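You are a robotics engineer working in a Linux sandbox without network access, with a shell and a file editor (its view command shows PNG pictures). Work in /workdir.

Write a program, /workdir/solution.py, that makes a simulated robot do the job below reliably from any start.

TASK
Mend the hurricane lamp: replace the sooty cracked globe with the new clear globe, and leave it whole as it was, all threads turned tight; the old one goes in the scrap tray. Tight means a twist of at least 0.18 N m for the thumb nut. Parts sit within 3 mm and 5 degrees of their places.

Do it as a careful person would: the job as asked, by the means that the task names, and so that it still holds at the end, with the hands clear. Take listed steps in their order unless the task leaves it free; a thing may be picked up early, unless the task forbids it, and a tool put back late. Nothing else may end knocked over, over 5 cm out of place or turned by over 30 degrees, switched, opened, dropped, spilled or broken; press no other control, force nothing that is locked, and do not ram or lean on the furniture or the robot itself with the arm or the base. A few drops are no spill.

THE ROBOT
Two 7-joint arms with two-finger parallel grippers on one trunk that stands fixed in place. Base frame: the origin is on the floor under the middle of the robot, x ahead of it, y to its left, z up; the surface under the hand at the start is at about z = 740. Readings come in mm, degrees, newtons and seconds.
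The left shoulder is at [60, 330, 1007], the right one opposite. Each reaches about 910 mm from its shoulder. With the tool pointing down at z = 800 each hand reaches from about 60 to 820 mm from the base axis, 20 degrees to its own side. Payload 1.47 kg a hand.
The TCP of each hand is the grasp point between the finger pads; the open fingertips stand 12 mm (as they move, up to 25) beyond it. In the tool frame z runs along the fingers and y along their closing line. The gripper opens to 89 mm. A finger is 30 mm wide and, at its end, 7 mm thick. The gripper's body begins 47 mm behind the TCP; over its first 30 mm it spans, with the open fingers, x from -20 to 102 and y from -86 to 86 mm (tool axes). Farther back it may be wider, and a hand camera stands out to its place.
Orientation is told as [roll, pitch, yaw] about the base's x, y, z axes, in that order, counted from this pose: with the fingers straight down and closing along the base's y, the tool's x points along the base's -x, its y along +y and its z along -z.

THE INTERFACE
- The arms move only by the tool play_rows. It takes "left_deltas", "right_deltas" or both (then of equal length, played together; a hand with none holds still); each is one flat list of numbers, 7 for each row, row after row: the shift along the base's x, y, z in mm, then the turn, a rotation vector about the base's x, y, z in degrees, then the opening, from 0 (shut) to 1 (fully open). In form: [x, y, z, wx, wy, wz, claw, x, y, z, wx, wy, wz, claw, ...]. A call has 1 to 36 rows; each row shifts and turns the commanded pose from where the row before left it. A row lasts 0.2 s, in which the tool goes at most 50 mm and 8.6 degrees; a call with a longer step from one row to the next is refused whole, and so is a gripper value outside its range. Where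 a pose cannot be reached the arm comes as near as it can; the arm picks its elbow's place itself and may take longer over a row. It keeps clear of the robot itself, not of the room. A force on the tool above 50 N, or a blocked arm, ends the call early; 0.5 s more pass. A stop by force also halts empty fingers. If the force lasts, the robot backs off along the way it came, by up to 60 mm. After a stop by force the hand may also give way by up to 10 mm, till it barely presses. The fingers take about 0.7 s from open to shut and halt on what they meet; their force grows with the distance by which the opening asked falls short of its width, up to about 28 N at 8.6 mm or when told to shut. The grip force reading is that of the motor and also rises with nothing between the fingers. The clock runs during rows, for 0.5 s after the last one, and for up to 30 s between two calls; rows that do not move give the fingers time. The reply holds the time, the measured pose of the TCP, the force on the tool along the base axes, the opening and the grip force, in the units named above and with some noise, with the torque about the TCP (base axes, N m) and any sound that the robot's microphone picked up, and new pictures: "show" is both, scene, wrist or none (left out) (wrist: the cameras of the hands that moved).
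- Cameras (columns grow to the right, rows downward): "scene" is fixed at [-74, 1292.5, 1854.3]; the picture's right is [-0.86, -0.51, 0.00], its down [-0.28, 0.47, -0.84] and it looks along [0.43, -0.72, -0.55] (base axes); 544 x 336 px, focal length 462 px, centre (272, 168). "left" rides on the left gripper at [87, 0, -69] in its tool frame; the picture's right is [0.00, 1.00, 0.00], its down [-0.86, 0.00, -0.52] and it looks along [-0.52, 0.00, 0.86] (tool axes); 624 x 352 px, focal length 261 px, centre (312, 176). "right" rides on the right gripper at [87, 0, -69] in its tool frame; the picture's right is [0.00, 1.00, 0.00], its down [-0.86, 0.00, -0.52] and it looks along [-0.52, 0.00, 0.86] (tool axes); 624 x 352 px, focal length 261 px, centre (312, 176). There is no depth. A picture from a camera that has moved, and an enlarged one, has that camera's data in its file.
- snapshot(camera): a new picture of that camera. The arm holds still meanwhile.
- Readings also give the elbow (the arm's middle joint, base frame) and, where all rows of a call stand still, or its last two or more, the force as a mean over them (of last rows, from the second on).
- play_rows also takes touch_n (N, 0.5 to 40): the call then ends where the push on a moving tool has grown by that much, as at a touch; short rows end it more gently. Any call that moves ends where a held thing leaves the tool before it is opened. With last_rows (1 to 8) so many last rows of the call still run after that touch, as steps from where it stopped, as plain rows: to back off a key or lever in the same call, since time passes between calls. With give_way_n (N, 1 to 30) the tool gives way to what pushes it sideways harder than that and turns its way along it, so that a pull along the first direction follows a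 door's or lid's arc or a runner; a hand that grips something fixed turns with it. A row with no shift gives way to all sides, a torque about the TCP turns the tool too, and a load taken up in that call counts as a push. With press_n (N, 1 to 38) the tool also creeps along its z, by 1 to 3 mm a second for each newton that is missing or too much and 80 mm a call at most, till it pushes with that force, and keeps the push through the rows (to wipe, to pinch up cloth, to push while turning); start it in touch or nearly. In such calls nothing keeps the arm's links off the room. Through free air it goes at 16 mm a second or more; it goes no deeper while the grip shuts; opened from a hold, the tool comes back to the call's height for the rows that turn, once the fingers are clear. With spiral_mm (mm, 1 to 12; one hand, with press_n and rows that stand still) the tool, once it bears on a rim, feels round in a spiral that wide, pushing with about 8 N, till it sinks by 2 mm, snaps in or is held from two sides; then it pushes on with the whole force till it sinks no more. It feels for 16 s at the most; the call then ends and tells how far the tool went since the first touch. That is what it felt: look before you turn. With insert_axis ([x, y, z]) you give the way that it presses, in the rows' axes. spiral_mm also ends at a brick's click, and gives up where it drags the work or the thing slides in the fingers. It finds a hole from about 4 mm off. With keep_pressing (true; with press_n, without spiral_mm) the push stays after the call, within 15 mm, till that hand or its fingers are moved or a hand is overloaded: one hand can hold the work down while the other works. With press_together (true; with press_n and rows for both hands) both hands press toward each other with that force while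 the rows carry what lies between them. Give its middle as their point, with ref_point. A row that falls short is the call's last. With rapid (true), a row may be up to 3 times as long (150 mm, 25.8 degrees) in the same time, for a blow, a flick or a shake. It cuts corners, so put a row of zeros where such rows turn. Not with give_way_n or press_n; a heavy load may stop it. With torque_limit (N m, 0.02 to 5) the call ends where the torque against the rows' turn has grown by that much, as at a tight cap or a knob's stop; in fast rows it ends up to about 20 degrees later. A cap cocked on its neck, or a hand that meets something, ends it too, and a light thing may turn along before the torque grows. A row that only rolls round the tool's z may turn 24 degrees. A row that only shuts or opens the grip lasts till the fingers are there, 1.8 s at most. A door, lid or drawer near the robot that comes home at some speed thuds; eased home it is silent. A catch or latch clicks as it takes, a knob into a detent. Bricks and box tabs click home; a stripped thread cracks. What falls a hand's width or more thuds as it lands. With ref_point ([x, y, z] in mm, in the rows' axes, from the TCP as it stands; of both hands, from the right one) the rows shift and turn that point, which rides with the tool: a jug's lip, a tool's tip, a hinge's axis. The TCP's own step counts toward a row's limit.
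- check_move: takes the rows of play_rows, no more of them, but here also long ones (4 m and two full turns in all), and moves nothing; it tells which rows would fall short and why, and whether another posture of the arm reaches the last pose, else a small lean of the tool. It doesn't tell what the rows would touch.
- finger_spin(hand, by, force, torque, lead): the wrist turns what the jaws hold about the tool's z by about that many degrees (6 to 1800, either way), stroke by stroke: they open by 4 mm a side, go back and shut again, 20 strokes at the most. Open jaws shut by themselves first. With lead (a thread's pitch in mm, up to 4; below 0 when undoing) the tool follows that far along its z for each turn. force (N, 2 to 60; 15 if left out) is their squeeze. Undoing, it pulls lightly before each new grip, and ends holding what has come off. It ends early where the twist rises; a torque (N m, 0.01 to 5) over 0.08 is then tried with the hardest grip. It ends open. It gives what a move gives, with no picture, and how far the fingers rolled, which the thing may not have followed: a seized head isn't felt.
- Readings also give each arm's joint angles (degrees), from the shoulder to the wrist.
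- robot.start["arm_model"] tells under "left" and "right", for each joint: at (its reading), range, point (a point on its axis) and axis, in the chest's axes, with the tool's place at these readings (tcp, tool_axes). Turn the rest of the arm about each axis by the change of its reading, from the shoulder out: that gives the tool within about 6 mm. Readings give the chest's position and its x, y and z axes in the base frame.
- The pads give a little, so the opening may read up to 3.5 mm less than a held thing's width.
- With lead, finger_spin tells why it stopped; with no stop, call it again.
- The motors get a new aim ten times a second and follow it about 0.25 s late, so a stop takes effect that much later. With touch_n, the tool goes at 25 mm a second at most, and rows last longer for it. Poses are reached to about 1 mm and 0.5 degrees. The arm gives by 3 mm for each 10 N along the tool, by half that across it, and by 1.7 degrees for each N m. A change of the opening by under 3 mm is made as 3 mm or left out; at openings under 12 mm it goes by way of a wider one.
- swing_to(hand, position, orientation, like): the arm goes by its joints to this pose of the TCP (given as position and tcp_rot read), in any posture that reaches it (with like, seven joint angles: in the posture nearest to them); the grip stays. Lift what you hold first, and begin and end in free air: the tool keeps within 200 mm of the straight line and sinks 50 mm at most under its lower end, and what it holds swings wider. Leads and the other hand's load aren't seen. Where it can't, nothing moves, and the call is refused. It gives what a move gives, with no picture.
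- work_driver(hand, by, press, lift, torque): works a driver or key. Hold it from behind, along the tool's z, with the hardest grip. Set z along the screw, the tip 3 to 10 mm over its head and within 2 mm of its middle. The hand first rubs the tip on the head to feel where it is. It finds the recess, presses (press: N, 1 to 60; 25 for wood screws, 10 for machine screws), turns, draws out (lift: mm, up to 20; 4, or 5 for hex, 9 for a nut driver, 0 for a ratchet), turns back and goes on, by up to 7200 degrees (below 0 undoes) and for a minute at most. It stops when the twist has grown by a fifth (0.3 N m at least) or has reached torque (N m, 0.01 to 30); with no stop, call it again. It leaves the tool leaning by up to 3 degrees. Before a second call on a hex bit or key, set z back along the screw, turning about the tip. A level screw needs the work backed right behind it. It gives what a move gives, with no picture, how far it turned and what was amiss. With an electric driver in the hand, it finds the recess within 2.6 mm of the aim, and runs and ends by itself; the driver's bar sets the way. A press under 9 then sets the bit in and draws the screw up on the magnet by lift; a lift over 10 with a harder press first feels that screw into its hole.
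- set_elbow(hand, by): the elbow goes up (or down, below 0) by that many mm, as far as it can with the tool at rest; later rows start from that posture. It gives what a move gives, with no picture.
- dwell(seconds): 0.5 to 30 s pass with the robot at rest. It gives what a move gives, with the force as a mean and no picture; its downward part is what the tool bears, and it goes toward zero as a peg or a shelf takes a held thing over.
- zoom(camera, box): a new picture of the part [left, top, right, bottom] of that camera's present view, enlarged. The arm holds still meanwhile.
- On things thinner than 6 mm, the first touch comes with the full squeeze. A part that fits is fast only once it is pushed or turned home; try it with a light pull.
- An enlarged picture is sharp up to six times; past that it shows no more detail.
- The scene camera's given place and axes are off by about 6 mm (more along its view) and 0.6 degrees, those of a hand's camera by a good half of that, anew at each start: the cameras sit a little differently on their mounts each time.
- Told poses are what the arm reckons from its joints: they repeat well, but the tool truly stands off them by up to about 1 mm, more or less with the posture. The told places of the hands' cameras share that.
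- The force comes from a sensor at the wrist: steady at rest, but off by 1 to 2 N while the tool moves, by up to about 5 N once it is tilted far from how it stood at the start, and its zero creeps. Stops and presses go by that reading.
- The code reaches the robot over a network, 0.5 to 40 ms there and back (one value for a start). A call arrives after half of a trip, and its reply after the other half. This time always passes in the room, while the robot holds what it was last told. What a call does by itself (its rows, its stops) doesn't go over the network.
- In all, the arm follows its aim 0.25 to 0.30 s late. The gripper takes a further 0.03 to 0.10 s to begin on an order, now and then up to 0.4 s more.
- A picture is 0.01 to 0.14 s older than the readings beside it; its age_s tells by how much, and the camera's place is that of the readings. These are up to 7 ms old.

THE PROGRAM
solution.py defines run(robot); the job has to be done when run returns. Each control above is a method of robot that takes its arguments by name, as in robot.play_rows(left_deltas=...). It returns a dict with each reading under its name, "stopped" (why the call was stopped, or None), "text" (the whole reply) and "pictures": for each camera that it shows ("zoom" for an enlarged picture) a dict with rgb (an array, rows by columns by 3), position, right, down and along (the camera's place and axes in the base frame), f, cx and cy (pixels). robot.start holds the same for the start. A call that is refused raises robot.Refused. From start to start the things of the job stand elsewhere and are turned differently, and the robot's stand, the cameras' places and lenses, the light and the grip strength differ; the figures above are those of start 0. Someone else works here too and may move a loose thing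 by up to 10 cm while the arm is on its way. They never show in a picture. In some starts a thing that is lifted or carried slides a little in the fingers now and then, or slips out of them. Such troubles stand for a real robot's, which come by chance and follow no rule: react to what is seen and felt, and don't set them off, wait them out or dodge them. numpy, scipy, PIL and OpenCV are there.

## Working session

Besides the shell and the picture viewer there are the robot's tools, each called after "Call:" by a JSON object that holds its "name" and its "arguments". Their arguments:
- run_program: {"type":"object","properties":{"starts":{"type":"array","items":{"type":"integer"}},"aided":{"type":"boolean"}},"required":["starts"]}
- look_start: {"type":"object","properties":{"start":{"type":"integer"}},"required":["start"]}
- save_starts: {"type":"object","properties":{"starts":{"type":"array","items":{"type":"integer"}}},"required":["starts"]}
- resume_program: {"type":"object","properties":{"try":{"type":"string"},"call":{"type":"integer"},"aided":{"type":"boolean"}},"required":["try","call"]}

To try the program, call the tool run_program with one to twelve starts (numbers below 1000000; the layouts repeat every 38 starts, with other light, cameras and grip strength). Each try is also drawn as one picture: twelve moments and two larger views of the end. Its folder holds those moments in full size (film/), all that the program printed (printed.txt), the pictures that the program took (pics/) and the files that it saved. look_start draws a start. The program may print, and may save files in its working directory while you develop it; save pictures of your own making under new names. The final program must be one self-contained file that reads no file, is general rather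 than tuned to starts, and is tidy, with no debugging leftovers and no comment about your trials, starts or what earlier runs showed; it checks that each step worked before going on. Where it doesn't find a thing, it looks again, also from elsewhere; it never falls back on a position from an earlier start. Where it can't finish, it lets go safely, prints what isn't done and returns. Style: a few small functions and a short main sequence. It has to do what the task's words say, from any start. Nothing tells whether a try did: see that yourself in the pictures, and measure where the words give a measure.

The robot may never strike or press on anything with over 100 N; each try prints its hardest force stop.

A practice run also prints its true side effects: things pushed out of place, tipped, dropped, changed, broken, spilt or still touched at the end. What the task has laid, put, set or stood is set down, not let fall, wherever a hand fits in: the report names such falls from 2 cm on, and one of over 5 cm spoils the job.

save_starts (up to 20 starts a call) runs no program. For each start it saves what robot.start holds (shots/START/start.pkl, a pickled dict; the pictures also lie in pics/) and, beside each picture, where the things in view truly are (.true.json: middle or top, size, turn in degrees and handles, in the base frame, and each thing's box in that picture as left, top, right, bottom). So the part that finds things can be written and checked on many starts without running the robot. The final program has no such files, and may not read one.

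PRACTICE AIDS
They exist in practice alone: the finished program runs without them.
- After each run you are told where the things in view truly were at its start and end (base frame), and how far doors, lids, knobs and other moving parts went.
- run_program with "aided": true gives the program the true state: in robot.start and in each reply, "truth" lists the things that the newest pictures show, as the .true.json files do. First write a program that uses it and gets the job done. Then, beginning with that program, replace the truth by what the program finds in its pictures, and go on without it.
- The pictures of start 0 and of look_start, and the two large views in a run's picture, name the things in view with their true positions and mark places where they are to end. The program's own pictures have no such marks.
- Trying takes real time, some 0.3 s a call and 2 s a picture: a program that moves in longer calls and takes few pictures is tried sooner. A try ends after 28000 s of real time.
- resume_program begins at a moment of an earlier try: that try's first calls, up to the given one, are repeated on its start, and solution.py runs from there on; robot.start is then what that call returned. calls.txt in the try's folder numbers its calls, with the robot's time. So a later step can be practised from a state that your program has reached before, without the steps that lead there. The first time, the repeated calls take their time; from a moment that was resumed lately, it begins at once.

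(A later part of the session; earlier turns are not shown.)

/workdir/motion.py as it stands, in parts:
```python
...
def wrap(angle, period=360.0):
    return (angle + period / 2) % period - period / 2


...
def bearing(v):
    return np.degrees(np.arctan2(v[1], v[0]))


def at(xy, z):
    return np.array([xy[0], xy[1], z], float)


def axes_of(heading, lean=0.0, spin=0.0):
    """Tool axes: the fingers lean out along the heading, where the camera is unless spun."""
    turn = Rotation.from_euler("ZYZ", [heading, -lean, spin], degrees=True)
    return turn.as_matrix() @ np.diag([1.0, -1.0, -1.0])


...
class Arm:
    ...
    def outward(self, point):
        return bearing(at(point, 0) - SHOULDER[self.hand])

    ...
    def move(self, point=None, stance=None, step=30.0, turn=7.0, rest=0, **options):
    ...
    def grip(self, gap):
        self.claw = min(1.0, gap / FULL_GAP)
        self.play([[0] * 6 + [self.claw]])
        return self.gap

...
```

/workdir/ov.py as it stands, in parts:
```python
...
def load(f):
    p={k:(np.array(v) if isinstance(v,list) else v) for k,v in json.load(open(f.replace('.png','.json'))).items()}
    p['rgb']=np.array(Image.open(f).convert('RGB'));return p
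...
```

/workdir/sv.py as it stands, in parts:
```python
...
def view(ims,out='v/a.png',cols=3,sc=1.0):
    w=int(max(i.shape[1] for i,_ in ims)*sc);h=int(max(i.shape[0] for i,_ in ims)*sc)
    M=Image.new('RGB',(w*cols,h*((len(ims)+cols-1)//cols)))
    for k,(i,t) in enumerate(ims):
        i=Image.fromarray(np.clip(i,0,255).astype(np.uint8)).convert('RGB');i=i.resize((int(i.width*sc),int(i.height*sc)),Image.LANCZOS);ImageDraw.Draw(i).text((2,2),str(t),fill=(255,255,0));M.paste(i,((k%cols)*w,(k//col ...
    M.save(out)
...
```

```bash
cd /workdir; grep -E "^(stud touch|pressed|first)" runs/012_start{9,7,5}/log.txt | cut -c10-190; grep -E "^(pick|crown|new|old)" runs/012_start2/log.txt | cut -c1-40; awk '$2>286 && $2<300' runs/012_start2/calls.txt | tr '\n' ';'
```

```text
start9/log.txt:stud touch t 366.7 [602.8, 348.5, 948.5] [0.0, 0.2, -17.9] F [-0.7, 0.5, 0.0] T [0.0, -0.04, 0.0] gap 25.7 27.4 J [35, 19, -42, 101, 14, 65, 150] stopped in row 7 (le
start9/log.txt:pressed t 367.7 [602.6, 348.5, 948.5] [0.3, -0.2, -17.8] F [-2.5, 0.1, 3.2] T [-0.02, 0.04, 0.0] gap 25.7 28.1 J [35, 19, -42, 102, 14, 65, 151]
start9/log.txt:first t 371.5 [603.1, 348.1, 944.2] [-0.3, -0.1, 21.9] F [-1.2, 0.1, -2.9] T [-0.02, 0.05, -0.01] gap 25.7 27.6 J [2, 15, -4, 102, 2, 63, -161]
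start9/log.txt:stud touch t 441.1 [736.4, 329.0, 948.2] [-0.3, -0.1, -20.3] F [-0.5, -0.1, -0.4] T [0.02, -0.02, 0.0] gap 24.6 27.7 J [-5, 48, 11, 51, -8, 82, 163] stopped in row 7 
start9/log.txt:pressed t 442.0 [736.5, 328.0, 944.2] [0.1, 0.4, -19.8] F [0.0, -1.2, -2.0] T [0.14, -0.05, 0.04] gap 24.6 27.4 J [-5, 48, 11, 51, -8, 82, 164]
start9/log.txt:first t 445.4 [737.2, 328.2, 943.3] [0.2, -0.1, 19.7] F [0.9, 0.3, -3.2] T [-0.02, 0.02, -0.02] gap 24.2 27.8 J [-23, 57, 55, 50, -44, 89, -144]
start7/log.txt:stud touch t 376.2 [394.6, 54.6, 945.2] [-0.4, -0.2, -59.7] F [-0.1, 0.4, 0.4] T [-0.05, 0.05, 0.02] gap 23.7 27.2 J [-3, -7, 41, 127, 6, 59, 155] stopped in row 9 (l
start7/log.txt:pressed t 377.2 [394.7, 54.7, 945.1] [-0.1, -0.1, -59.3] F [-1.7, -1.5, 4.1] T [-0.1, 0.28, 0.04] gap 23.7 27.7 J [-3, -7, 42, 127, 6, 59, 156]
start7/log.txt:first t 380.6 [395.1, 54.7, 944.2] [0.2, 0.2, -19.3] F [0.7, -1.3, 3.2] T [0.02, 0.04, 0.03] gap 23.7 27.5 J [19, -6, 20, 126, 2, 59, -161]
start7/log.txt:stud touch t 449.6 [402.1, 191.0, 943.3] [0.4, 0.2, -42.3] F [0.1, 0.6, 0.3] T [-0.11, 0.03, 0.04] gap 23.7 28.2 J [-31, -28, 49, 138, 23, 63, 141] stopped in row 10 
start7/log.txt:pressed t 450.5 [402.1, 191.0, 943.3] [0.4, 0.3, -41.8] F [-0.1, 3.1, 2.3] T [-0.04, 0.0, 0.02] gap 23.7 27.2 J [-31, -28, 49, 138, 23, 63, 141]
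start7/log.txt:first t 454.1 [401.6, 191.0, 942.2] [0.0, -0.5, -2.3] F [-1.7, 1.4, 4.8] T [-0.12, -0.14, 0.06] gap 23.7 28.5 J [21, -18, 1, 140, 0, 58, -160]
start5/log.txt:stud touch t 361.3 [668.4, 163.6, 944.3] [0.4, -0.1, -35.3] F [0.6, -1.4, 0.6] T [0.23, -0.05, 0.0] gap 23.6 27.7 J [46, 42, -47, 74, 29, 77, 144] stopped in row 10 (
start5/log.txt:pressed t 362.2 [668.3, 163.6, 944.3] [0.2, 0.1, -35.3] F [-0.9, -1.1, 3.6] T [0.18, -0.08, 0.02] gap 23.6 28.2 J [45, 42, -47, 73, 30, 77, 144]
start5/log.txt:first t 365.5 [668.2, 164.2, 943.5] [-0.5, -0.1, 4.3] F [0.3, -0.8, 3.4] T [0.07, 0.11, 0.03] gap 23.6 28.1 J [10, 33, 8, 75, -4, 72, -158]
start5/log.txt:stud touch t 432.6 [557.3, 241.8, 948.4] [-0.5, 0.0, -30.3] F [-0.7, -0.6, 0.0] T [0.04, 0.03, 0.0] gap 23.6 27.9 J [-1, 8, 11, 111, -1, 62, 161] stopped in row 7 (le
start5/log.txt:pressed t 433.5 [557.2, 241.6, 948.3] [0.0, 0.0, -29.8] F [-2.2, -0.4, 3.1] T [0.03, 0.06, 0.0] gap 23.6 27.3 J [-1, 8, 11, 111, -2, 62, 162]
start5/log.txt:first t 437.0 [556.9, 242.0, 944.4] [0.0, 0.2, 10.3] F [-0.3, -0.1, -0.7] T [0.01, -0.04, 0.01] gap 23.6 28.4 J [-17, 9, 29, 111, -5, 61, -156]
pick lamp crown t 242.4 [584.0, 200.4, 9
crown down t 254.7 [400.4, 339.6, 789.8]
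pick sooty cracked globe t 268.2 [583.9,
old down t 280.0 [523.1, -14.3, 860.1] [
pick clear globe t 293.1 [543.9, -196.9,
new down t 307.0 [583.9, 201.3, 912.7] [
pick lamp crown t 320.8 [399.4, 339.9, 7
crown on t 334.9 [584.2, 200.9, 947.9] [
198 286.7 s play_rows;199 288.2 s play_rows;200 288.2 s snapshot;201 288.3 s zoom;202 289.8 s play_rows;203 289.8 s snapshot;204 289.8 s zoom;205 291.4 s play_rows;206 293.1 s play_rows;207 293.1 s snapshot;208 294.5 s play_rows;209 294.5 s snapshot;210 296.4 s play_rows;211 299.2 s play_rows;
```

```bash
cd /workdir; cat > t.py <<'E'
print=_print
def run(robot):
    L=Arm(robot,'left');L.claw=0
    L.stance=np.array([bearing(L.axes[:,0]),3,0]);L.aim_axes=axes_of(*L.stance)
    def see(name,near):
        r=robot.snapshot(camera='scene');r2=robot.snapshot(camera='left')
        return min([t for t in r['truth']+r2['truth'] if t['name']==name],key=lambda t:np.linalg.norm(np.array(t['centre'])[:2]-near[:2]))
    def drops(name,xy,zg,gap,hs,held=False,yawed=False):
        c=np.array(xy,float);yaw=0
        for h in hs:
            if not held:
                t=see(name,c);c=np.array(t['centre'])
                if t['tilt']%180>5: return
                az=L.outward(c);L.grip(gap+15);L.move(at(L.aim,max(L.aim[2],zg+80)));L.move(at(c,zg+80),(az+wrap(t['yaw']-az,180) if yawed else az,0,0));L.move(at(c,zg),step=10);L.grip(0)
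            held=False
            L.move(at(L.aim,zg+h));L.move(at(xy,zg+h),(L.stance[0],0,0));L.grip(L.gap+5);a=L.reply['text'];L.move(rest=8);a+=L.reply['text']
            t=see(name,np.array(xy));print(name,h,np.array(t['centre'])-at(xy,0),t['tilt'],[l for l in a.split('\n') if 'heard' in l]);c=np.array(t['centre'])
    drops('clear globe',[420,-90],856,54,[15,30,50,70,100,100,150],held=True)
    L.move(at(L.aim,1050))
    drops('lamp crown',[400,340],789,44,[20,50,100,180,180],yawed=True)
    L.move(at(L.aim,1050))
    for t in [t for t in robot.snapshot(camera='scene')['truth'] if t['name']=='thumb nut']:
        L.move(at(L.aim,1050));L.move(at(t['centre'],1050))
        drops('thumb nut',t['centre'][:2],767,25,[20,60,120,180,180,180])
E
cat motion.py dev.py t.py > solution.py
```

```text
(no output)
```

Call:
{"name": "resume_program", "arguments": {"try": "runs/012_start2", "call": 209, "aided": true}}

```text
start 2: the program ran to its end; ended at 542 s after 249 calls; force stops 0; side effects: none; picture: runs/015_start2/film.png
truly, at the start (base frame, mm): lamp tank middle [584.0, 201.0, 831.0], turned -71.0 degrees; clear globe middle [544.0, -197.0, 795.0], turned 33.0 degrees; lamp crown middle [584.0, 201.0, 934.0], turned -71.0 degrees; thumb nut middle [562.0, 265.0, 918.0], turned -71.0 degrees; thumb nut middle [607.0, 136.0, 918.0], turned -71.0 degrees; sooty cracked globe middle [584.0, 201.0, 851.0], turned -71.0 degrees; scrap tray top [522.0, -14.0, 744.0], turned -103.0 degrees; scrap tray middle [522.0, -14.0, 752.0], turned -103.0 degrees
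truly, at the end (base frame, mm): lamp tank middle [584.0, 201.0, 831.0], turned -70.0 degrees; clear globe middle [355.0, -169.0, 778.0], turned -56.0 degrees; lamp crown middle [432.0, 347.0, 776.0], turned 105.0 degrees; thumb nut middle [344.0, 476.0, 752.0], turned 106.0 degrees; thumb nut middle [380.0, 99.0, 747.0], turned 21.0 degrees; sooty cracked globe middle [523.0, -14.0, 799.0], turned -92.0 degrees; scrap tray top [523.0, -13.0, 744.0], turned -104.0 degrees; scrap tray middle [523.0, -13.0, 752.0], turned -104.0 degrees; leaflet middle [799.0, 20.0, 873.0], turned -95.0 degrees
clear globe 15 [ -8.   2. 796.] 2 []
clear globe 30 [-65. -79. 778.] 94 []
lamp crown 20 [ -2.  -1. 776.] 0 []
lamp crown 50 [ -9.   0. 776.] 0 []
lamp crown 100 [-11.  -3. 776.] 0 ['heard: thudtime_s: 358.3']
lamp crown 180 [ 12.  -1. 776.] 0 []
lamp crown 180 [ 32.   7. 776.] 0 ['heard: thudtime_s: 388.1']
thumb nut 20 [  2.  -4. 747.] 0 []
thumb nut 60 [ 23. -37. 747.] 180 []
thumb nut 120 [  1.   0. 747.] 180 ['heard: thudtime_s: 429.1']
thumb nut 180 [  0.   0. 747.] 180 ['heard: thudtime_s: 440.7']
thumb nut 180 [  0.   0. 747.] 180 ['heard: thudtime_s: 453.2']
thumb nut 180 [-57. -25. 752.] 90 []
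thumb nut 20 [ -7. -10. 747.] 0 []
thumb nut 60 [ 35.  19. 747.] 180 []
thumb nut 120 [  0.   0. 747.] 180 ['heard: thudtime_s: 505.6']
thumb nut 180 [  1.   1. 747.] 180 ['heard: thudtime_s: 517.6']
thumb nut 180 [  1.   1. 747.] 180 ['heard: thudtime_s: 529.9']
thumb nut 180 [  1.  -1. 747.] 180 ['heard: thudtime_s: 541.9']
```

```bash
cd /workdir && ls && cat motion.py && cat dev.py
```

```text
aided1.py
an.py
dev.py
kin.py
lib0.py
mont.py
motion.py
ov.py
pics
runs
shots
solution.py
start0
sv.py
t.py
tab.py
v
import cv2
import numpy as np
from scipy import ndimage
from scipy.optimize import least_squares
from scipy.spatial.transform import Rotation

TABLE = 740.0
SHOULDER = {"left": np.array([60.0, 330.0, 1007.0]), "right": np.array([60.0, -330.0, 1007.0])}
UP = np.array([0.0, 0.0, 1.0])
FULL_GAP = 88.8


class Trouble(Exception):
    """A step did not work and could not be put right."""


def wrap(angle, period=360.0):
    return (angle + period / 2) % period - period / 2


def unit(angle):
    return np.array([np.cos(np.radians(angle)), np.sin(np.radians(angle)), 0.0])


def bearing(v):
    return np.degrees(np.arctan2(v[1], v[0]))


def at(xy, z):
    return np.array([xy[0], xy[1], z], float)


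def axes_of(heading, lean=0.0, spin=0.0):
    """Tool axes: the fingers lean out along the heading, where the camera is unless spun."""
    turn = Rotation.from_euler("ZYZ", [heading, -lean, spin], degrees=True)
    return turn.as_matrix() @ np.diag([1.0, -1.0, -1.0])


def tip_length(gap):
    """How far the fingertips stand beyond the TCP."""
    return np.interp(gap, [0, 27, 53, 70, 89], [24.4, 25.1, 22.6, 19.0, 12.2])


class Arm:
    def __init__(self, robot, hand):
        self.robot, self.hand = robot, hand
        self.claw = 1.0
        self.stance = np.zeros(3)
        self.read(robot.start)
        self.aim, self.aim_axes = self.pos, self.axes

    def read(self, reply):
        get = lambda name: np.array(reply[f"{self.hand}_{name}"], float)
        self.reply = reply
        self.pos, self.gap = get("position"), float(get("finger_gap"))
        self.force, self.twist = get("contact_force"), get("wrist_torque")[2]
        self.axes = Rotation.from_euler("xyz", get("tcp_rot"), degrees=True).as_matrix() @ np.diag([-1.0, 1.0, -1.0])
        self.joints = get("joint angles")

    def outward(self, point):
        return bearing(at(point, 0) - SHOULDER[self.hand])

    def swing(self, point, stance):
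        axes = axes_of(*stance)
        side = -1 if self.hand == "left" else 1
        angles = Rotation.from_matrix(axes @ np.diag([-1.0, 1.0, -1.0])).as_euler("xyz", degrees=True)
        self.read(self.robot.swing_to(hand=self.hand, position=list(map(float, point)), orientation=angles.tolist(),
                                      like=[float(side * self.outward(point)), -10, 0, 100, 0, 70, 0]))
        self.aim, self.aim_axes, self.stance = np.array(point, float), axes, np.array(stance, float)

    def play(self, rows, **options):
        for first in range(0, len(rows), 36):
            flat = [float(v) for row in rows[first:first + 36] for v in row]
            self.read(self.robot.play_rows(**{self.hand + "_deltas": flat}, **options))
            if self.reply["stopped"]:
                break
        if self.reply["stopped"] or "press_n" in options:
            self.aim, self.aim_axes = self.pos, self.axes
        elif np.linalg.norm(self.force) < 3:
            self.aim = np.clip(self.aim, self.pos - 0.5, self.pos + 0.5)
        return not self.reply["stopped"]

    def move(self, point=None, stance=None, step=30.0, turn=7.0, rest=0, **options):
        point = self.aim if point is None else np.array(point, float)
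        stance = self.stance if stance is None else np.array(stance, float)
        count = int(np.ceil(max(1, np.linalg.norm(point - self.aim) / step, np.abs(stance - self.stance).sum() / turn)))
        rows, shift = [], (point - self.aim) / count
        for share in np.arange(1, count + 1) / count:
            axes = axes_of(*(self.stance + share * (stance - self.stance)))
            rows.append([*shift, *Rotation.from_matrix(axes @ self.aim_axes.T).as_rotvec(degrees=True), self.claw])
            self.aim_axes = axes
        self.aim, self.stance = point, stance
        return self.play(rows + [[0] * 6 + [self.claw]] * rest, **options)

    def roll(self, angle, rise=0.0, turn=24.0, rest=0, **options):
        count = int(np.ceil(abs(angle) / turn))
        axis = -self.aim_axes[:, 2]
        rows = [[0, 0, rise / count, *(axis * angle / count), self.claw]] * count
        before = self.joints[6]
        self.aim = self.aim + rise * UP
        self.aim_axes = Rotation.from_rotvec(axis * angle, degrees=True).as_matrix() @ self.aim_axes
        done = self.play(rows + [[0] * 6 + [self.claw]] * rest, **options)
        if not done or "press_n" in options:
            rough = self.stance[0] + (self.joints[6] - before) * (1 if self.hand == "left" else -1)
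            angle = rough + wrap(bearing(self.axes[:, 0]) - rough) - self.stance[0]
        self.stance = self.stance + [angle, 0, 0]
        return done

    def grip(self, gap):
        self.claw = min(1.0, gap / FULL_GAP)
        self.play([[0] * 6 + [self.claw]])
        return self.gap

    def wait(self):
        self.play([[0] * 6 + [self.claw]] * 2)

import json, os
def show(a,tag=''):
    r=a.reply;h=a.hand
    print(tag,'t',r['time_s'],r[h+'_position'],r[h+'_tcp_rot'],'F',r[h+'_contact_force'],'T',r[h+'_wrist_torque'],'gap',r[h+'_finger_gap'],r[h+'_grasp_force'],'J',[round(x) for x in r[h+'_joint angles']],*[l[:120] for l in r['text'].split('\n') if not l.startswith(('left_','right_','time_s','chest','left joints','right joints'))])
TRUE={}
SHOTS=[]
def note(r,tag):
    nuts=[]
    for t in r.get('truth',[]):
        if t['name']=='thumb nut': nuts.append(t)
        else: TRUE[t['name']]=t
    if nuts: TRUE['nuts']=nuts
def shot(a,tag,zoom=None):
    r=a.robot.snapshot(camera=a.hand);note(r,tag);pic=r['pictures'][a.hand]
    rec=dict(tag=tag,pic=pic,truth=r.get('truth'),pos=a.pos,axes=a.axes,gap=a.gap)
    if zoom is not None:
        X,half=zoom
        d=np.array(X)-pic['position'];z=d@pic['along'];u=pic['cx']+pic['f']*(d@pic['right'])/z;v=pic['cy']+pic['f']*(d@pic['down'])/z
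        h=max(half*pic['f']/z,30)
        try: rec['zoom']=a.robot.zoom(camera=a.hand,box=[max(0,u-h*1.77),max(0,v-h),min(624,u+h*1.77),min(352,v+h)])['pictures']['zoom']
        except Exception as e: print('zoom',e)
    SHOTS.append(rec)
    return r
def dump():
    import pickle; pickle.dump(SHOTS,open('shots.pkl','wb'))
def C(name): t=TRUE[name];return np.array(t.get('centre',t.get('top')),float)
def tr(*names):
    o=[]
    for n in names:
        for t in (TRUE['nuts'] if n=='nuts' else [TRUE[n]]): o.append((n[:10],t.get('centre',t.get('top')),t['yaw'],t.get('tilt')))
    print('   truth',*o)
_print=print
def print(*a,**k):
    with open('log.txt','a') as f: _print(*a,**k,file=f)
```

```bash
cd /workdir && cat aided1.py && cat sv.py ov.py kin.py mont.py && ls runs
```

```text
def reach_left(hand,p,stance):
    z=axes_of(*stance)[:,2];v=p-247*z-SHOULDER[hand];side=v-(v@z)*z
    return 647-np.linalg.norm(v-76*side/np.linalg.norm(side))
def lean_for(arm,pts):
    for lean in range(0,50,3):
        if all(reach_left(arm.hand,p,(arm.outward(p),lean,0))>5 for p in pts): return lean
    return 99
def top(arm,xy,z,stance):
    p=at(xy,z)
    while reach_left(arm.hand,p,stance)<3: p=p-5*unit(arm.outward(p))
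    return p
def travel(arm,xy,z,stance,h=1020):
    arm.move(top(arm,arm.aim,max(h,arm.aim[2]),arm.stance));arm.move(top(arm,xy,h,stance),stance);arm.move(top(arm,xy,z,stance))
def nut_near(xy): return min([np.array(t['centre'],float) for t in TRUE['nuts']],key=lambda c:np.linalg.norm(c[:2]-xy[:2]))
def nut_off(L,n,spot):
    az=L.outward(n)
    L.grip(40);travel(L,n,975,(az,0,0));shot(L,'nut',(at(n,925),25));n=nut_near(n)
    L.move(top(L,n,965,(az,0,0)));L.roll(-160)
    L.move(at(n,950));L.move(at(n,938),step=5)
    for k in range(8):
        L.grip(0)
        if k==0:
            o=[]
            for j in range(4): L.roll(1.5,rest=1);o.append(float(L.twist))
            print('break',o);L.roll(az+160-L.stance[0],0.5)
        else: L.roll(320,0.5)
        if k==7: break
        L.grip(36);L.roll(-320,min(944.2,938+0.89*(k+1))-L.aim[2]); L.move(at(n,L.aim[2]))
    L.move(L.aim+3*UP,rest=2);show(L,'pull')
    L.move(L.aim+12*UP,step=4);shot(L,'nut held',(L.pos-15*UP,30));tr('nuts','lamp tank')
    travel(L,spot,790,(L.outward(spot)+60,0,0));shot(L,'nut held2',(L.pos-15*UP,30));tr('nuts')
    L.move(at(spot,775));L.move(at(spot,763),step=1.5,touch_n=2.5);show(L,'nut down')
    L.grip(40);L.move(at(spot,830))
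def nut_on(L,spot,side):
    travel(L,spot,830,(L.outward(spot)+60,0,0));shot(L,'nut table',(at(spot,754),25));tr('nuts');n=nut_near(spot)
    L.grip(45);L.move(at(n,800));shot(L,'nut table2',(at(n,754),25));n=nut_near(n);L.move(at(n,767),step=8);L.grip(0);show(L,'nut pick')
    L.move(at(n,800),step=10)
    lamp=C('lamp tank');stud=lamp+68*side*unit(TRUE['lamp tank']['yaw']);az=L.outward(stud)
    travel(L,stud,975,(az+160,0,0));shot(L,'stud',(at(stud,935),35));tr('nuts','lamp tank','lamp crown')
    stud=C('lamp tank')+68*side*unit(TRUE['lamp tank']['yaw'])
    L.move(at(stud,955),step=8);L.move(at(stud,941),step=1.5,touch_n=3);show(L,'stud touch');L.move(press_n=3,rest=1);show(L,'pressed')
    xy=L.pos.copy()
    for k in range(5):
        L.roll(-320,-1.2,torque_limit=0.1)
        if k==0: show(L,'first')
        L.grip(36)
        if k<4: L.roll(320,944-0.89*(k+1)-L.aim[2]);L.move(at(xy,L.aim[2]));L.grip(0)
    L.move(top(L,xy,975,L.stance));shot(L,'nut run');tr('nuts','lamp tank')
def pick(A,name,z,lean,heading,gap,depth):
    c=C(name);st=(heading,lean,0);zt=axes_of(*st)[:,2]
    A.grip(gap);travel(A,at(c,0)-60*zt,z+70,st,h=1030);shot(A,name+' pre',(at(c,z),60));c=C(name)
    p=at(c,z)-depth*zt
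    A.move(top(A,p,p[2]+35,st));shot(A,name+' pre2',(at(c,z),45));
    if np.linalg.norm(C(name)-c)>3: print('MOVED',name,c,C(name));return pick(A,name,z,lean,heading,gap,depth)
    A.move(p,step=8);A.grip(0);show(A,'pick '+name);shot(A,name+' grasp')
    return p-at(c,0)
def run(robot):
    try: job(robot)
    finally: dump()
def job(robot):
    L=Arm(robot,'left');R=Arm(robot,'right');note(robot.start,'')
    PARK={'right':([330,-450,1080],(-20,0,0)),'left':([330,470,1080],(20,0,0))}
    R.swing(*PARK['right']);L.swing([470,300,1200],(0,25,0));show(L,'over');shot(L,'over')
    L.move([500,0,1200],(0,30,0));shot(L,'over')
    lamp=C('lamp tank');globe=C('clear globe');tray=C('scrap tray')
    cands=[np.array([x,y,0.]) for x in range(380,480,20) for y in range(100,560,20)]
    spots=[]
    for k in range(3):
        s=max(cands,key=lambda c:min([np.linalg.norm((c-lamp)[:2])-110,np.linalg.norm((c-globe)[:2])-70,np.linalg.norm(c[:2]-[600,520])-80,120]+[np.linalg.norm(c-o)-40 for o in spots])-0.01*np.linalg.norm((c-lamp)[:2]));spots.append(s)
    print('spots',spots)
    nuts=sorted([np.array(t['centre'],float) for t in TRUE['nuts']],key=lambda c:np.linalg.norm((c-SHOULDER['left'])[:2]))
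    for dz,sp in [(1020,0),(1020,140),(965,140),(965,0),(965,-140)]:
        L.move(top(L,nuts[0],dz,(0,0,0)),(L.outward(nuts[0])+sp,0,0));shot(L,'calib',(at(nuts[0],925),25))
    for n,s in zip(nuts,spots[1:]): nut_off(L,n,s)
    yaw=TRUE['lamp crown']['yaw'];az=L.outward(lamp);h=az+wrap(yaw-az,180)
    off=pick(L,'lamp crown',945,0,h,60,-0+2)
    L.move(L.aim+25*UP,step=5);shot(L,'crown held');tr('lamp crown','lamp tank','sooty cracked globe')
    hs=L.outward(spots[0])+90
    travel(L,spots[0],810,(hs,0,0),h=990);shot(L,'crown held2');tr('lamp crown')
    L.move(at(spots[0],797));L.move(at(spots[0],780),step=2,touch_n=3);show(L,'crown down');L.grip(60);L.move(L.aim+60*UP);shot(L,'crown table');tr('lamp crown')
    lamp=C('lamp tank');tray=C('scrap tray')
    A=min([L,R],key=lambda a:lean_for(a,[at(lamp,960),at(tray,880)]));lean=lean_for(A,[at(lamp,960),at(tray,880)]);print(A.hand,'lean',lean)
    if A is R: travel(L,PARK['left'][0],1080,PARK['left'][1])
    off=pick(A,'sooty cracked globe',906,lean,A.outward(lamp),70,6)
    A.move(A.aim+55*UP,step=6);shot(A,'old held');tr('sooty cracked globe','lamp tank')
    d=unit(TRUE['lamp tank']['yaw']+90);d=d*np.sign(d@(SHOULDER[A.hand]-lamp))
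    A.move(A.aim+d*90);travel(A,tray-6*np.sin(np.radians(lean))*unit(A.outward(tray)),900,(A.outward(tray),lean,0),h=1040);shot(A,'over tray');tr('sooty cracked globe','scrap tray')
    A.move(at(C('scrap tray'),875));A.move(at(C('scrap tray'),850),step=2,touch_n=3);show(A,'old down');A.grip(70);A.move(top(A,A.aim,920,A.stance));shot(A,'old in tray');tr('sooty cracked globe')
    if A is R: travel(R,PARK['right'][0],1080,PARK['right'][1])
    globe=C('clear globe');lean=lean_for(L,[at(lamp,960),at(globe,890)])
    pick(L,'clear globe',850,lean,L.outward(globe),70,6)
    L.move(L.aim+20*UP,step=6);shot(L,'new held');tr('clear globe')
    d=unit(TRUE['lamp tank']['yaw']+90);d=d*np.sign(d@(SHOULDER['left']-lamp))
    st=(L.outward(lamp),lean,0);zt=axes_of(*st)[:,2]
    travel(L,lamp+100*d,965,st,h=1050);shot(L,'empty lamp',(at(lamp,860),90));lamp=C('lamp tank')
    L.move(at(lamp,961)-6*zt,step=15);shot(L,'new over');tr('clear globe','lamp tank')
    L.move(at(lamp,925)-6*zt,step=8);L.move(at(lamp,900)-6*zt,step=2,touch_n=3);show(L,'new down');L.grip(70);L.move(top(L,L.aim,975,L.stance));shot(L,'new in',(at(lamp,906),85));tr('clear globe','lamp tank')
    yaw=TRUE['lamp crown']['yaw'];h=hs+wrap(yaw-hs,180)
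    pick(L,'lamp crown',787,0,h,60,2)
    L.move(L.aim+25*UP,step=5);shot(L,'crown held');tr('lamp crown')
    yaw=TRUE['lamp tank']['yaw'];az=L.outward(lamp);h=az+wrap(yaw-az,180)
    travel(L,lamp,975,(h,0,0),h=990);shot(L,'crown over');tr('lamp crown','lamp tank');lamp=C('lamp tank')
    L.move(at(lamp,966));L.move(at(lamp,943),step=1.5,touch_n=4);show(L,'crown on');L.grip(60);L.move(top(L,lamp,1000,L.stance));shot(L,'crown on');tr('lamp crown','lamp tank','clear globe')
    nut_on(L,spots[1],1);nut_on(L,spots[2],-1)
    travel(L,lamp,1020,(az,0,0));show(L,'end')
import sys,pickle,numpy as np
from PIL import Image,ImageDraw
def view(ims,out='v/a.png',cols=3,sc=1.0):
    w=int(max(i.shape[1] for i,_ in ims)*sc);h=int(max(i.shape[0] for i,_ in ims)*sc)
    M=Image.new('RGB',(w*cols,h*((len(ims)+cols-1)//cols)))
    for k,(i,t) in enumerate(ims):
        i=Image.fromarray(np.clip(i,0,255).astype(np.uint8)).convert('RGB');i=i.resize((int(i.width*sc),int(i.height*sc)),Image.LANCZOS);ImageDraw.Draw(i).text((2,2),str(t),fill=(255,255,0));M.paste(i,((k%cols)*w,(k//cols)*h))
    M.save(out)
if __name__=='__main__':
    S=pickle.load(open(sys.argv[1]+'/shots.pkl','rb'))
    if len(sys.argv)==2: print([(i,s['tag']) for i,s in enumerate(S)])
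    else:
        ims=[]
        for a in sys.argv[4:]:
            s=S[int(a.rstrip('z'))];ims.append((s['zoom' if a.endswith('z') else 'pic']['rgb'],a+' '+s['tag']))
        view(ims,cols=int(sys.argv[2]),sc=float(sys.argv[3]))
import numpy as np, json, cv2
from PIL import Image
def load(f):
    p={k:(np.array(v) if isinstance(v,list) else v) for k,v in json.load(open(f.replace('.png','.json'))).items()}
    p['rgb']=np.array(Image.open(f).convert('RGB'));return p
def proj(p,X):
    d=np.asarray(X,float)-p['position'];z=d@p['along']
    return np.stack([p['cx']+p['f']*(d@p['right'])/z,p['cy']+p['f']*(d@p['down'])/z],-1)
def circ(c,r,z,n=72):
    a=np.linspace(0,2*np.pi,n);return np.c_[c[0]+r*np.cos(a),c[1]+r*np.sin(a),np.full(n,z)]
def overlay(p,curves,sc=3,off=(0,0)):
    im=cv2.resize(p['rgb'],None,fx=sc,fy=sc,interpolation=cv2.INTER_CUBIC)
    for X in curves:
        u=(proj(p,X)+off)*sc
        cv2.polylines(im,[(u*16).astype(np.int32)],False,(255,0,0),1,cv2.LINE_AA,4)
    return im
import numpy as np, pickle, json
from scipy.spatial.transform import Rotation as Rot
R0=np.diag([-1.,1,-1])
def fk(m,q):
    R=np.eye(3);t=np.zeros(3);P=[];A=[]
    for p,a,q0,qi in zip(m['point'],m['axis'],m['at'],q):
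        p=np.array(p);a=np.array(a)/np.linalg.norm(a)
        P.append(R@p+t);A.append(R@a)
        Ri=Rot.from_rotvec(a*np.radians(qi-q0)).as_matrix()
        t=t+R@(p-Ri@p);R=R@Ri
    return R@np.array(m['tcp'])+t, R@np.array(m['tool_axes']).T, np.array(P),np.array(A)
def truth(s):
    th={}
    for c in ['scene','left','right']:
        for t in json.load(open(f'shots/{s}/pics/000_{c}.true.json'))['things']:
            th[(t['name'],tuple(t.get('centre',t.get('top'))))]=t
    o={'nuts':[]}
    for (n,c),t in th.items():
        if n=='thumb nut': o['nuts'].append(np.array(c))
        else: o[n]=(np.array(c),t['yaw'])
    return o
if __name__=='__main__':
    d=pickle.load(open('shots/0/start.pkl','rb'))
    for h in ['left','right']:
        p,R,P,A=fk(d['arm_model'][h],[0]*7)
        print(h,p.round(1),R.round(2),P.round(1),A.round(2),sep='\n')
    L=np.array([60,330]);Rr=np.array([60,-330])
    for s in range(38):
        o=truth(s); d=pickle.load(open(f'shots/{s}/start.pkl','rb'))
        f=lambda c:'%3d/%3d'%(np.linalg.norm(c[:2]-L),np.linalg.norm(c[:2]-Rr))
        la=o['lamp tank'][0]
        print(s,'lamp',f(la),'nuts',*[f(n) for n in o['nuts']],'globe',f(o['clear globe'][0]),'tray',f(o['scrap tray'][0]),'d_lg %d d_lt %d d_gt %d'%tuple(np.linalg.norm((a-b)[:2]) for a,b in [(la,o['clear globe'][0]),(la,o['scrap tray'][0]),(o['clear globe'][0],o['scrap tray'][0])]),np.round(d['left_joint angles']).astype(int),np.round(d['right_joint angles']).astype(int))
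import sys
from PIL import Image, ImageDraw
def mont(files,out,cols=3,scale=1.0):
    ims=[Image.open(f).convert('RGB') for f in files]
    w=int(max(i.width for i in ims)*scale);h=int(max(i.height for i in ims)*scale)
    rows=(len(ims)+cols-1)//cols
    M=Image.new('RGB',(w*cols,h*rows))
    for k,(i,f) in enumerate(zip(ims,files)):
        i=i.resize((int(i.width*scale),int(i.height*scale)),Image.LANCZOS)
        ImageDraw.Draw(i).text((2,2),f[-38:],fill=(255,255,0))
        M.paste(i,((k%cols)*w,(k//cols)*h))
    M.save(out)
if __name__=='__main__':
    mont(sys.argv[4:],sys.argv[1],int(sys.argv[2]),float(sys.argv[3]))
002_start1
004_start1
005_start1
006_start1
007_start1
008_start1
009_start1
010_start1
011_start1
012_start16
012_start17
012_start2
012_start34
012_start37
012_start5
012_start7
012_start9
013_start37
014_start17
015_start2
```

```bash
cd /workdir && python sv.py runs/012_start2 && python sv.py runs/012_start2 3 1.0 0 1 2 2z 4 4z 7 7z 8 8z && nproc && python -c "import cv2,scipy,numpy;print(cv2.__version__,scipy.__version__,numpy.__version__)"
```

```text
[(0, 'over'), (1, 'over'), (2, 'calib'), (3, 'calib'), (4, 'calib'), (5, 'calib'), (6, 'calib'), (7, 'nut'), (8, 'nut held'), (9, 'nut held2'), (10, 'nut'), (11, 'nut held'), (12, 'nut held2'), (13, 'lamp crown pre'), (14, 'lamp crown pre2'), (15, 'lamp crown grasp'), (16, 'crown held'), (17, 'crown held2'), (18, 'crown table'), (19, 'sooty cracked globe pre'), (20, 'sooty cracked globe pre2'), (21, 'sooty cracked globe grasp'), (22, 'old held'), (23, 'over tray'), (24, 'old in tray'), (25, 'clear globe pre'), (26, 'clear globe pre2'), (27, 'clear globe grasp'), (28, 'new held'), (29, 'empty lamp'), (30, 'new over'), (31, 'new in'), (32, 'lamp crown pre'), (33, 'lamp crown pre2'), (34, 'lamp crown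 grasp'), (35, 'crown held'), (36, 'crown over'), (37, 'crown on'), (38, 'nut table'), (39, 'nut table2'), (40, 'stud'), (41, 'nut run'), (42, 'nut table'), (43, 'nut table2'), (44, 'stud'), (45, 'nut run')]
2
4.12.0 1.16.1 2.3.5
```

View /workdir/v/a.png

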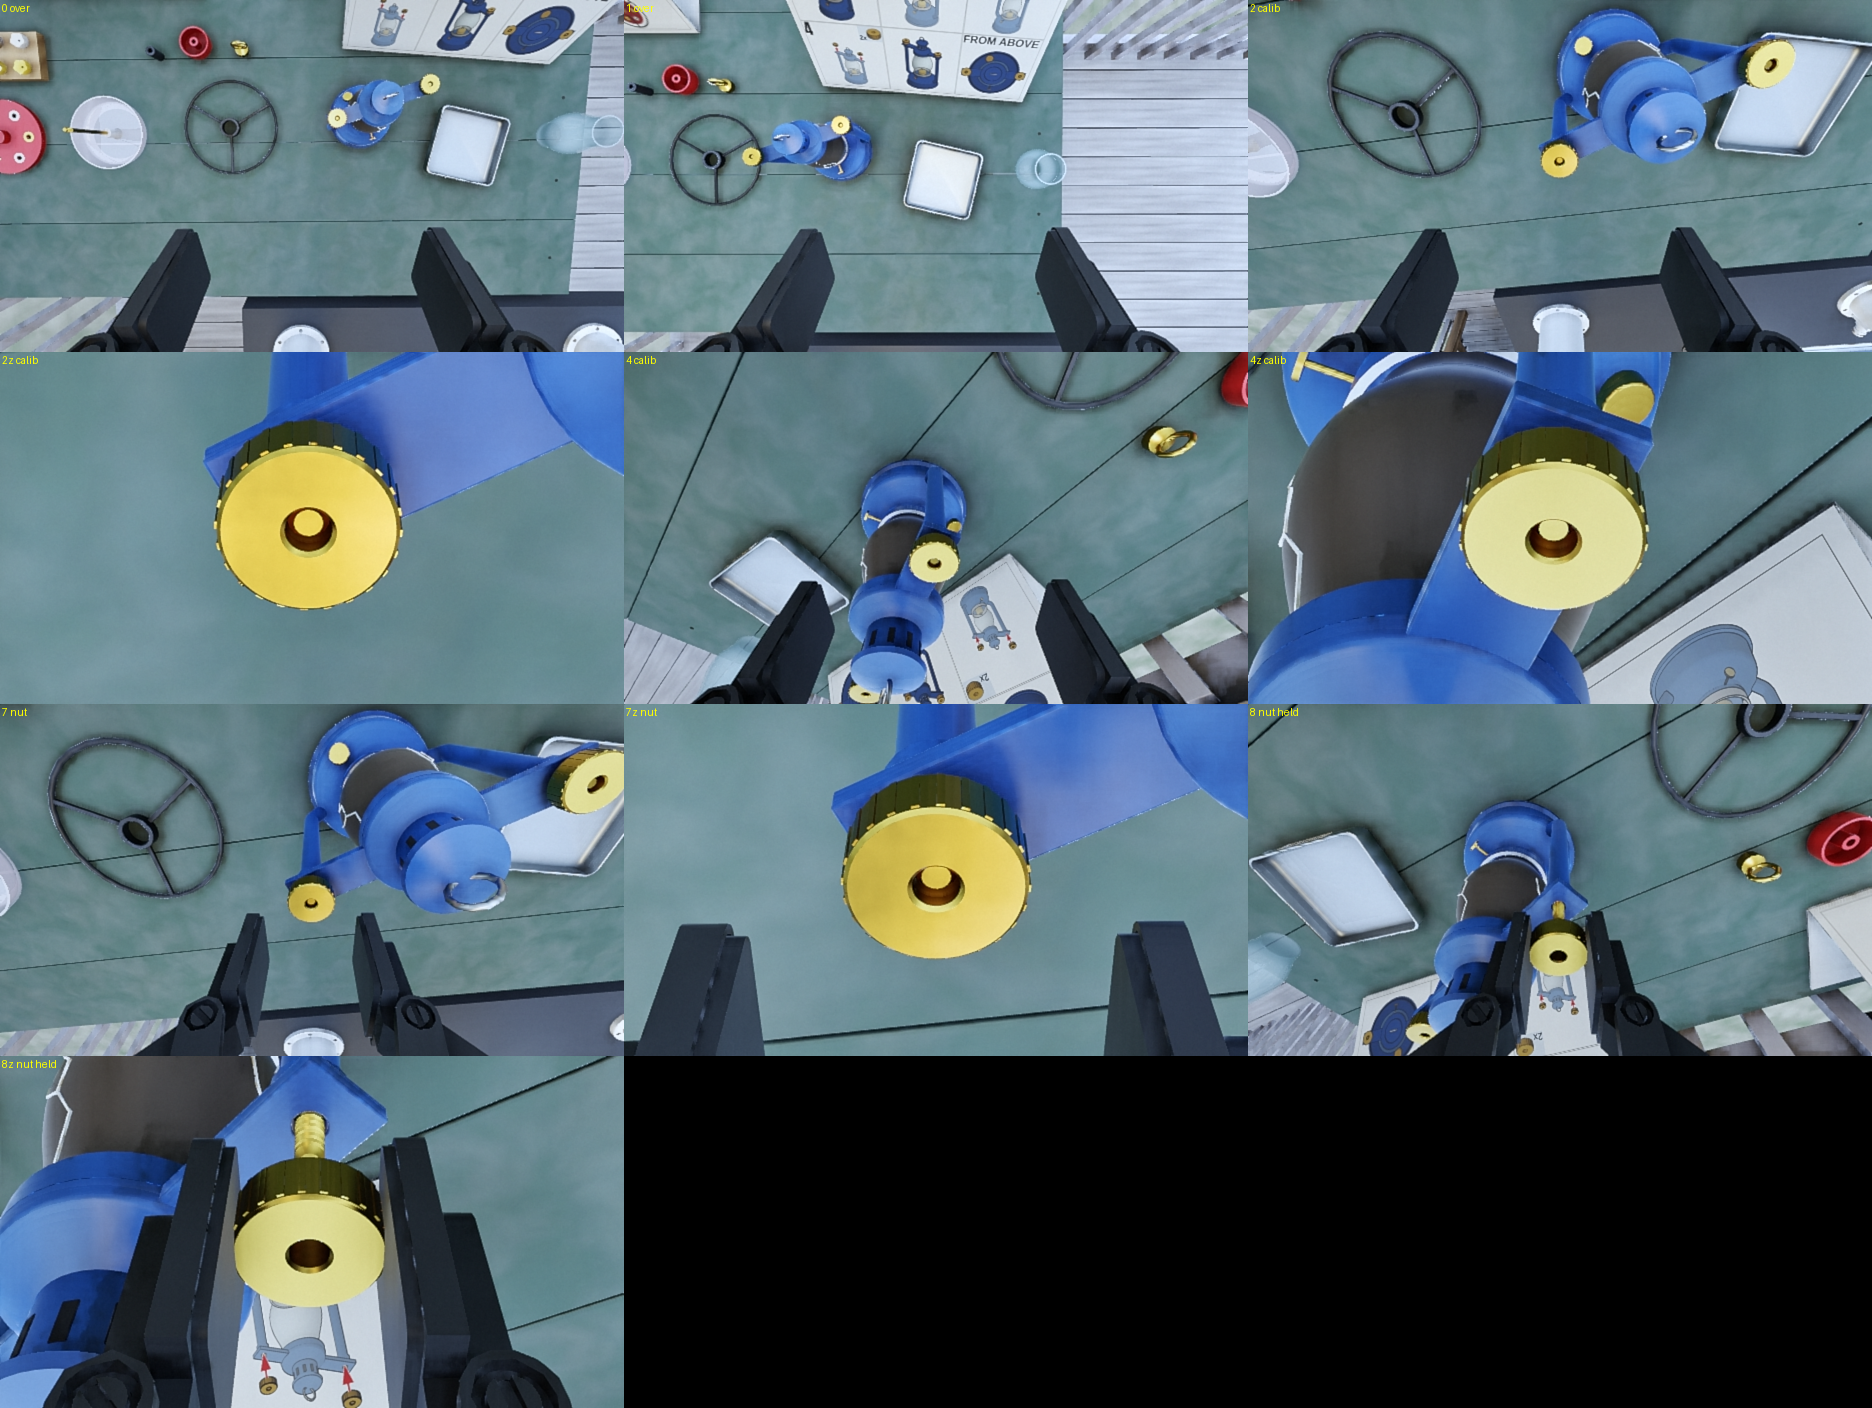

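```bash
cd /workdir && cat > mv.py <<'E'
import sys,pickle,glob
from sv import view
runs=sorted(glob.glob('runs/012_*'))+['runs/010_start1']
def get(run,tag):
    S=pickle.load(open(run+'/shots.pkl','rb'))
    z=tag.endswith('!');tag=tag.rstrip('!');t,_,k=tag.partition('#')
    c=[s for s in S if s['tag']==t]
    k=int(k or 0)
    if len(c)<=k: return None
    return c[k].get('zoom' if z else 'pic')
if __name__=='__main__':
    ims=[]
    for r in runs:
        for tag in sys.argv[3:]:
            p=get(r,tag)
            if p: ims.append((p['rgb'],r[9:]+' '+tag))
    view(ims,cols=int(sys.argv[1]),sc=float(sys.argv[2]))
E
python mv.py 4 0.8 'over#0' 'over#1'
```

```text
(no output)
```

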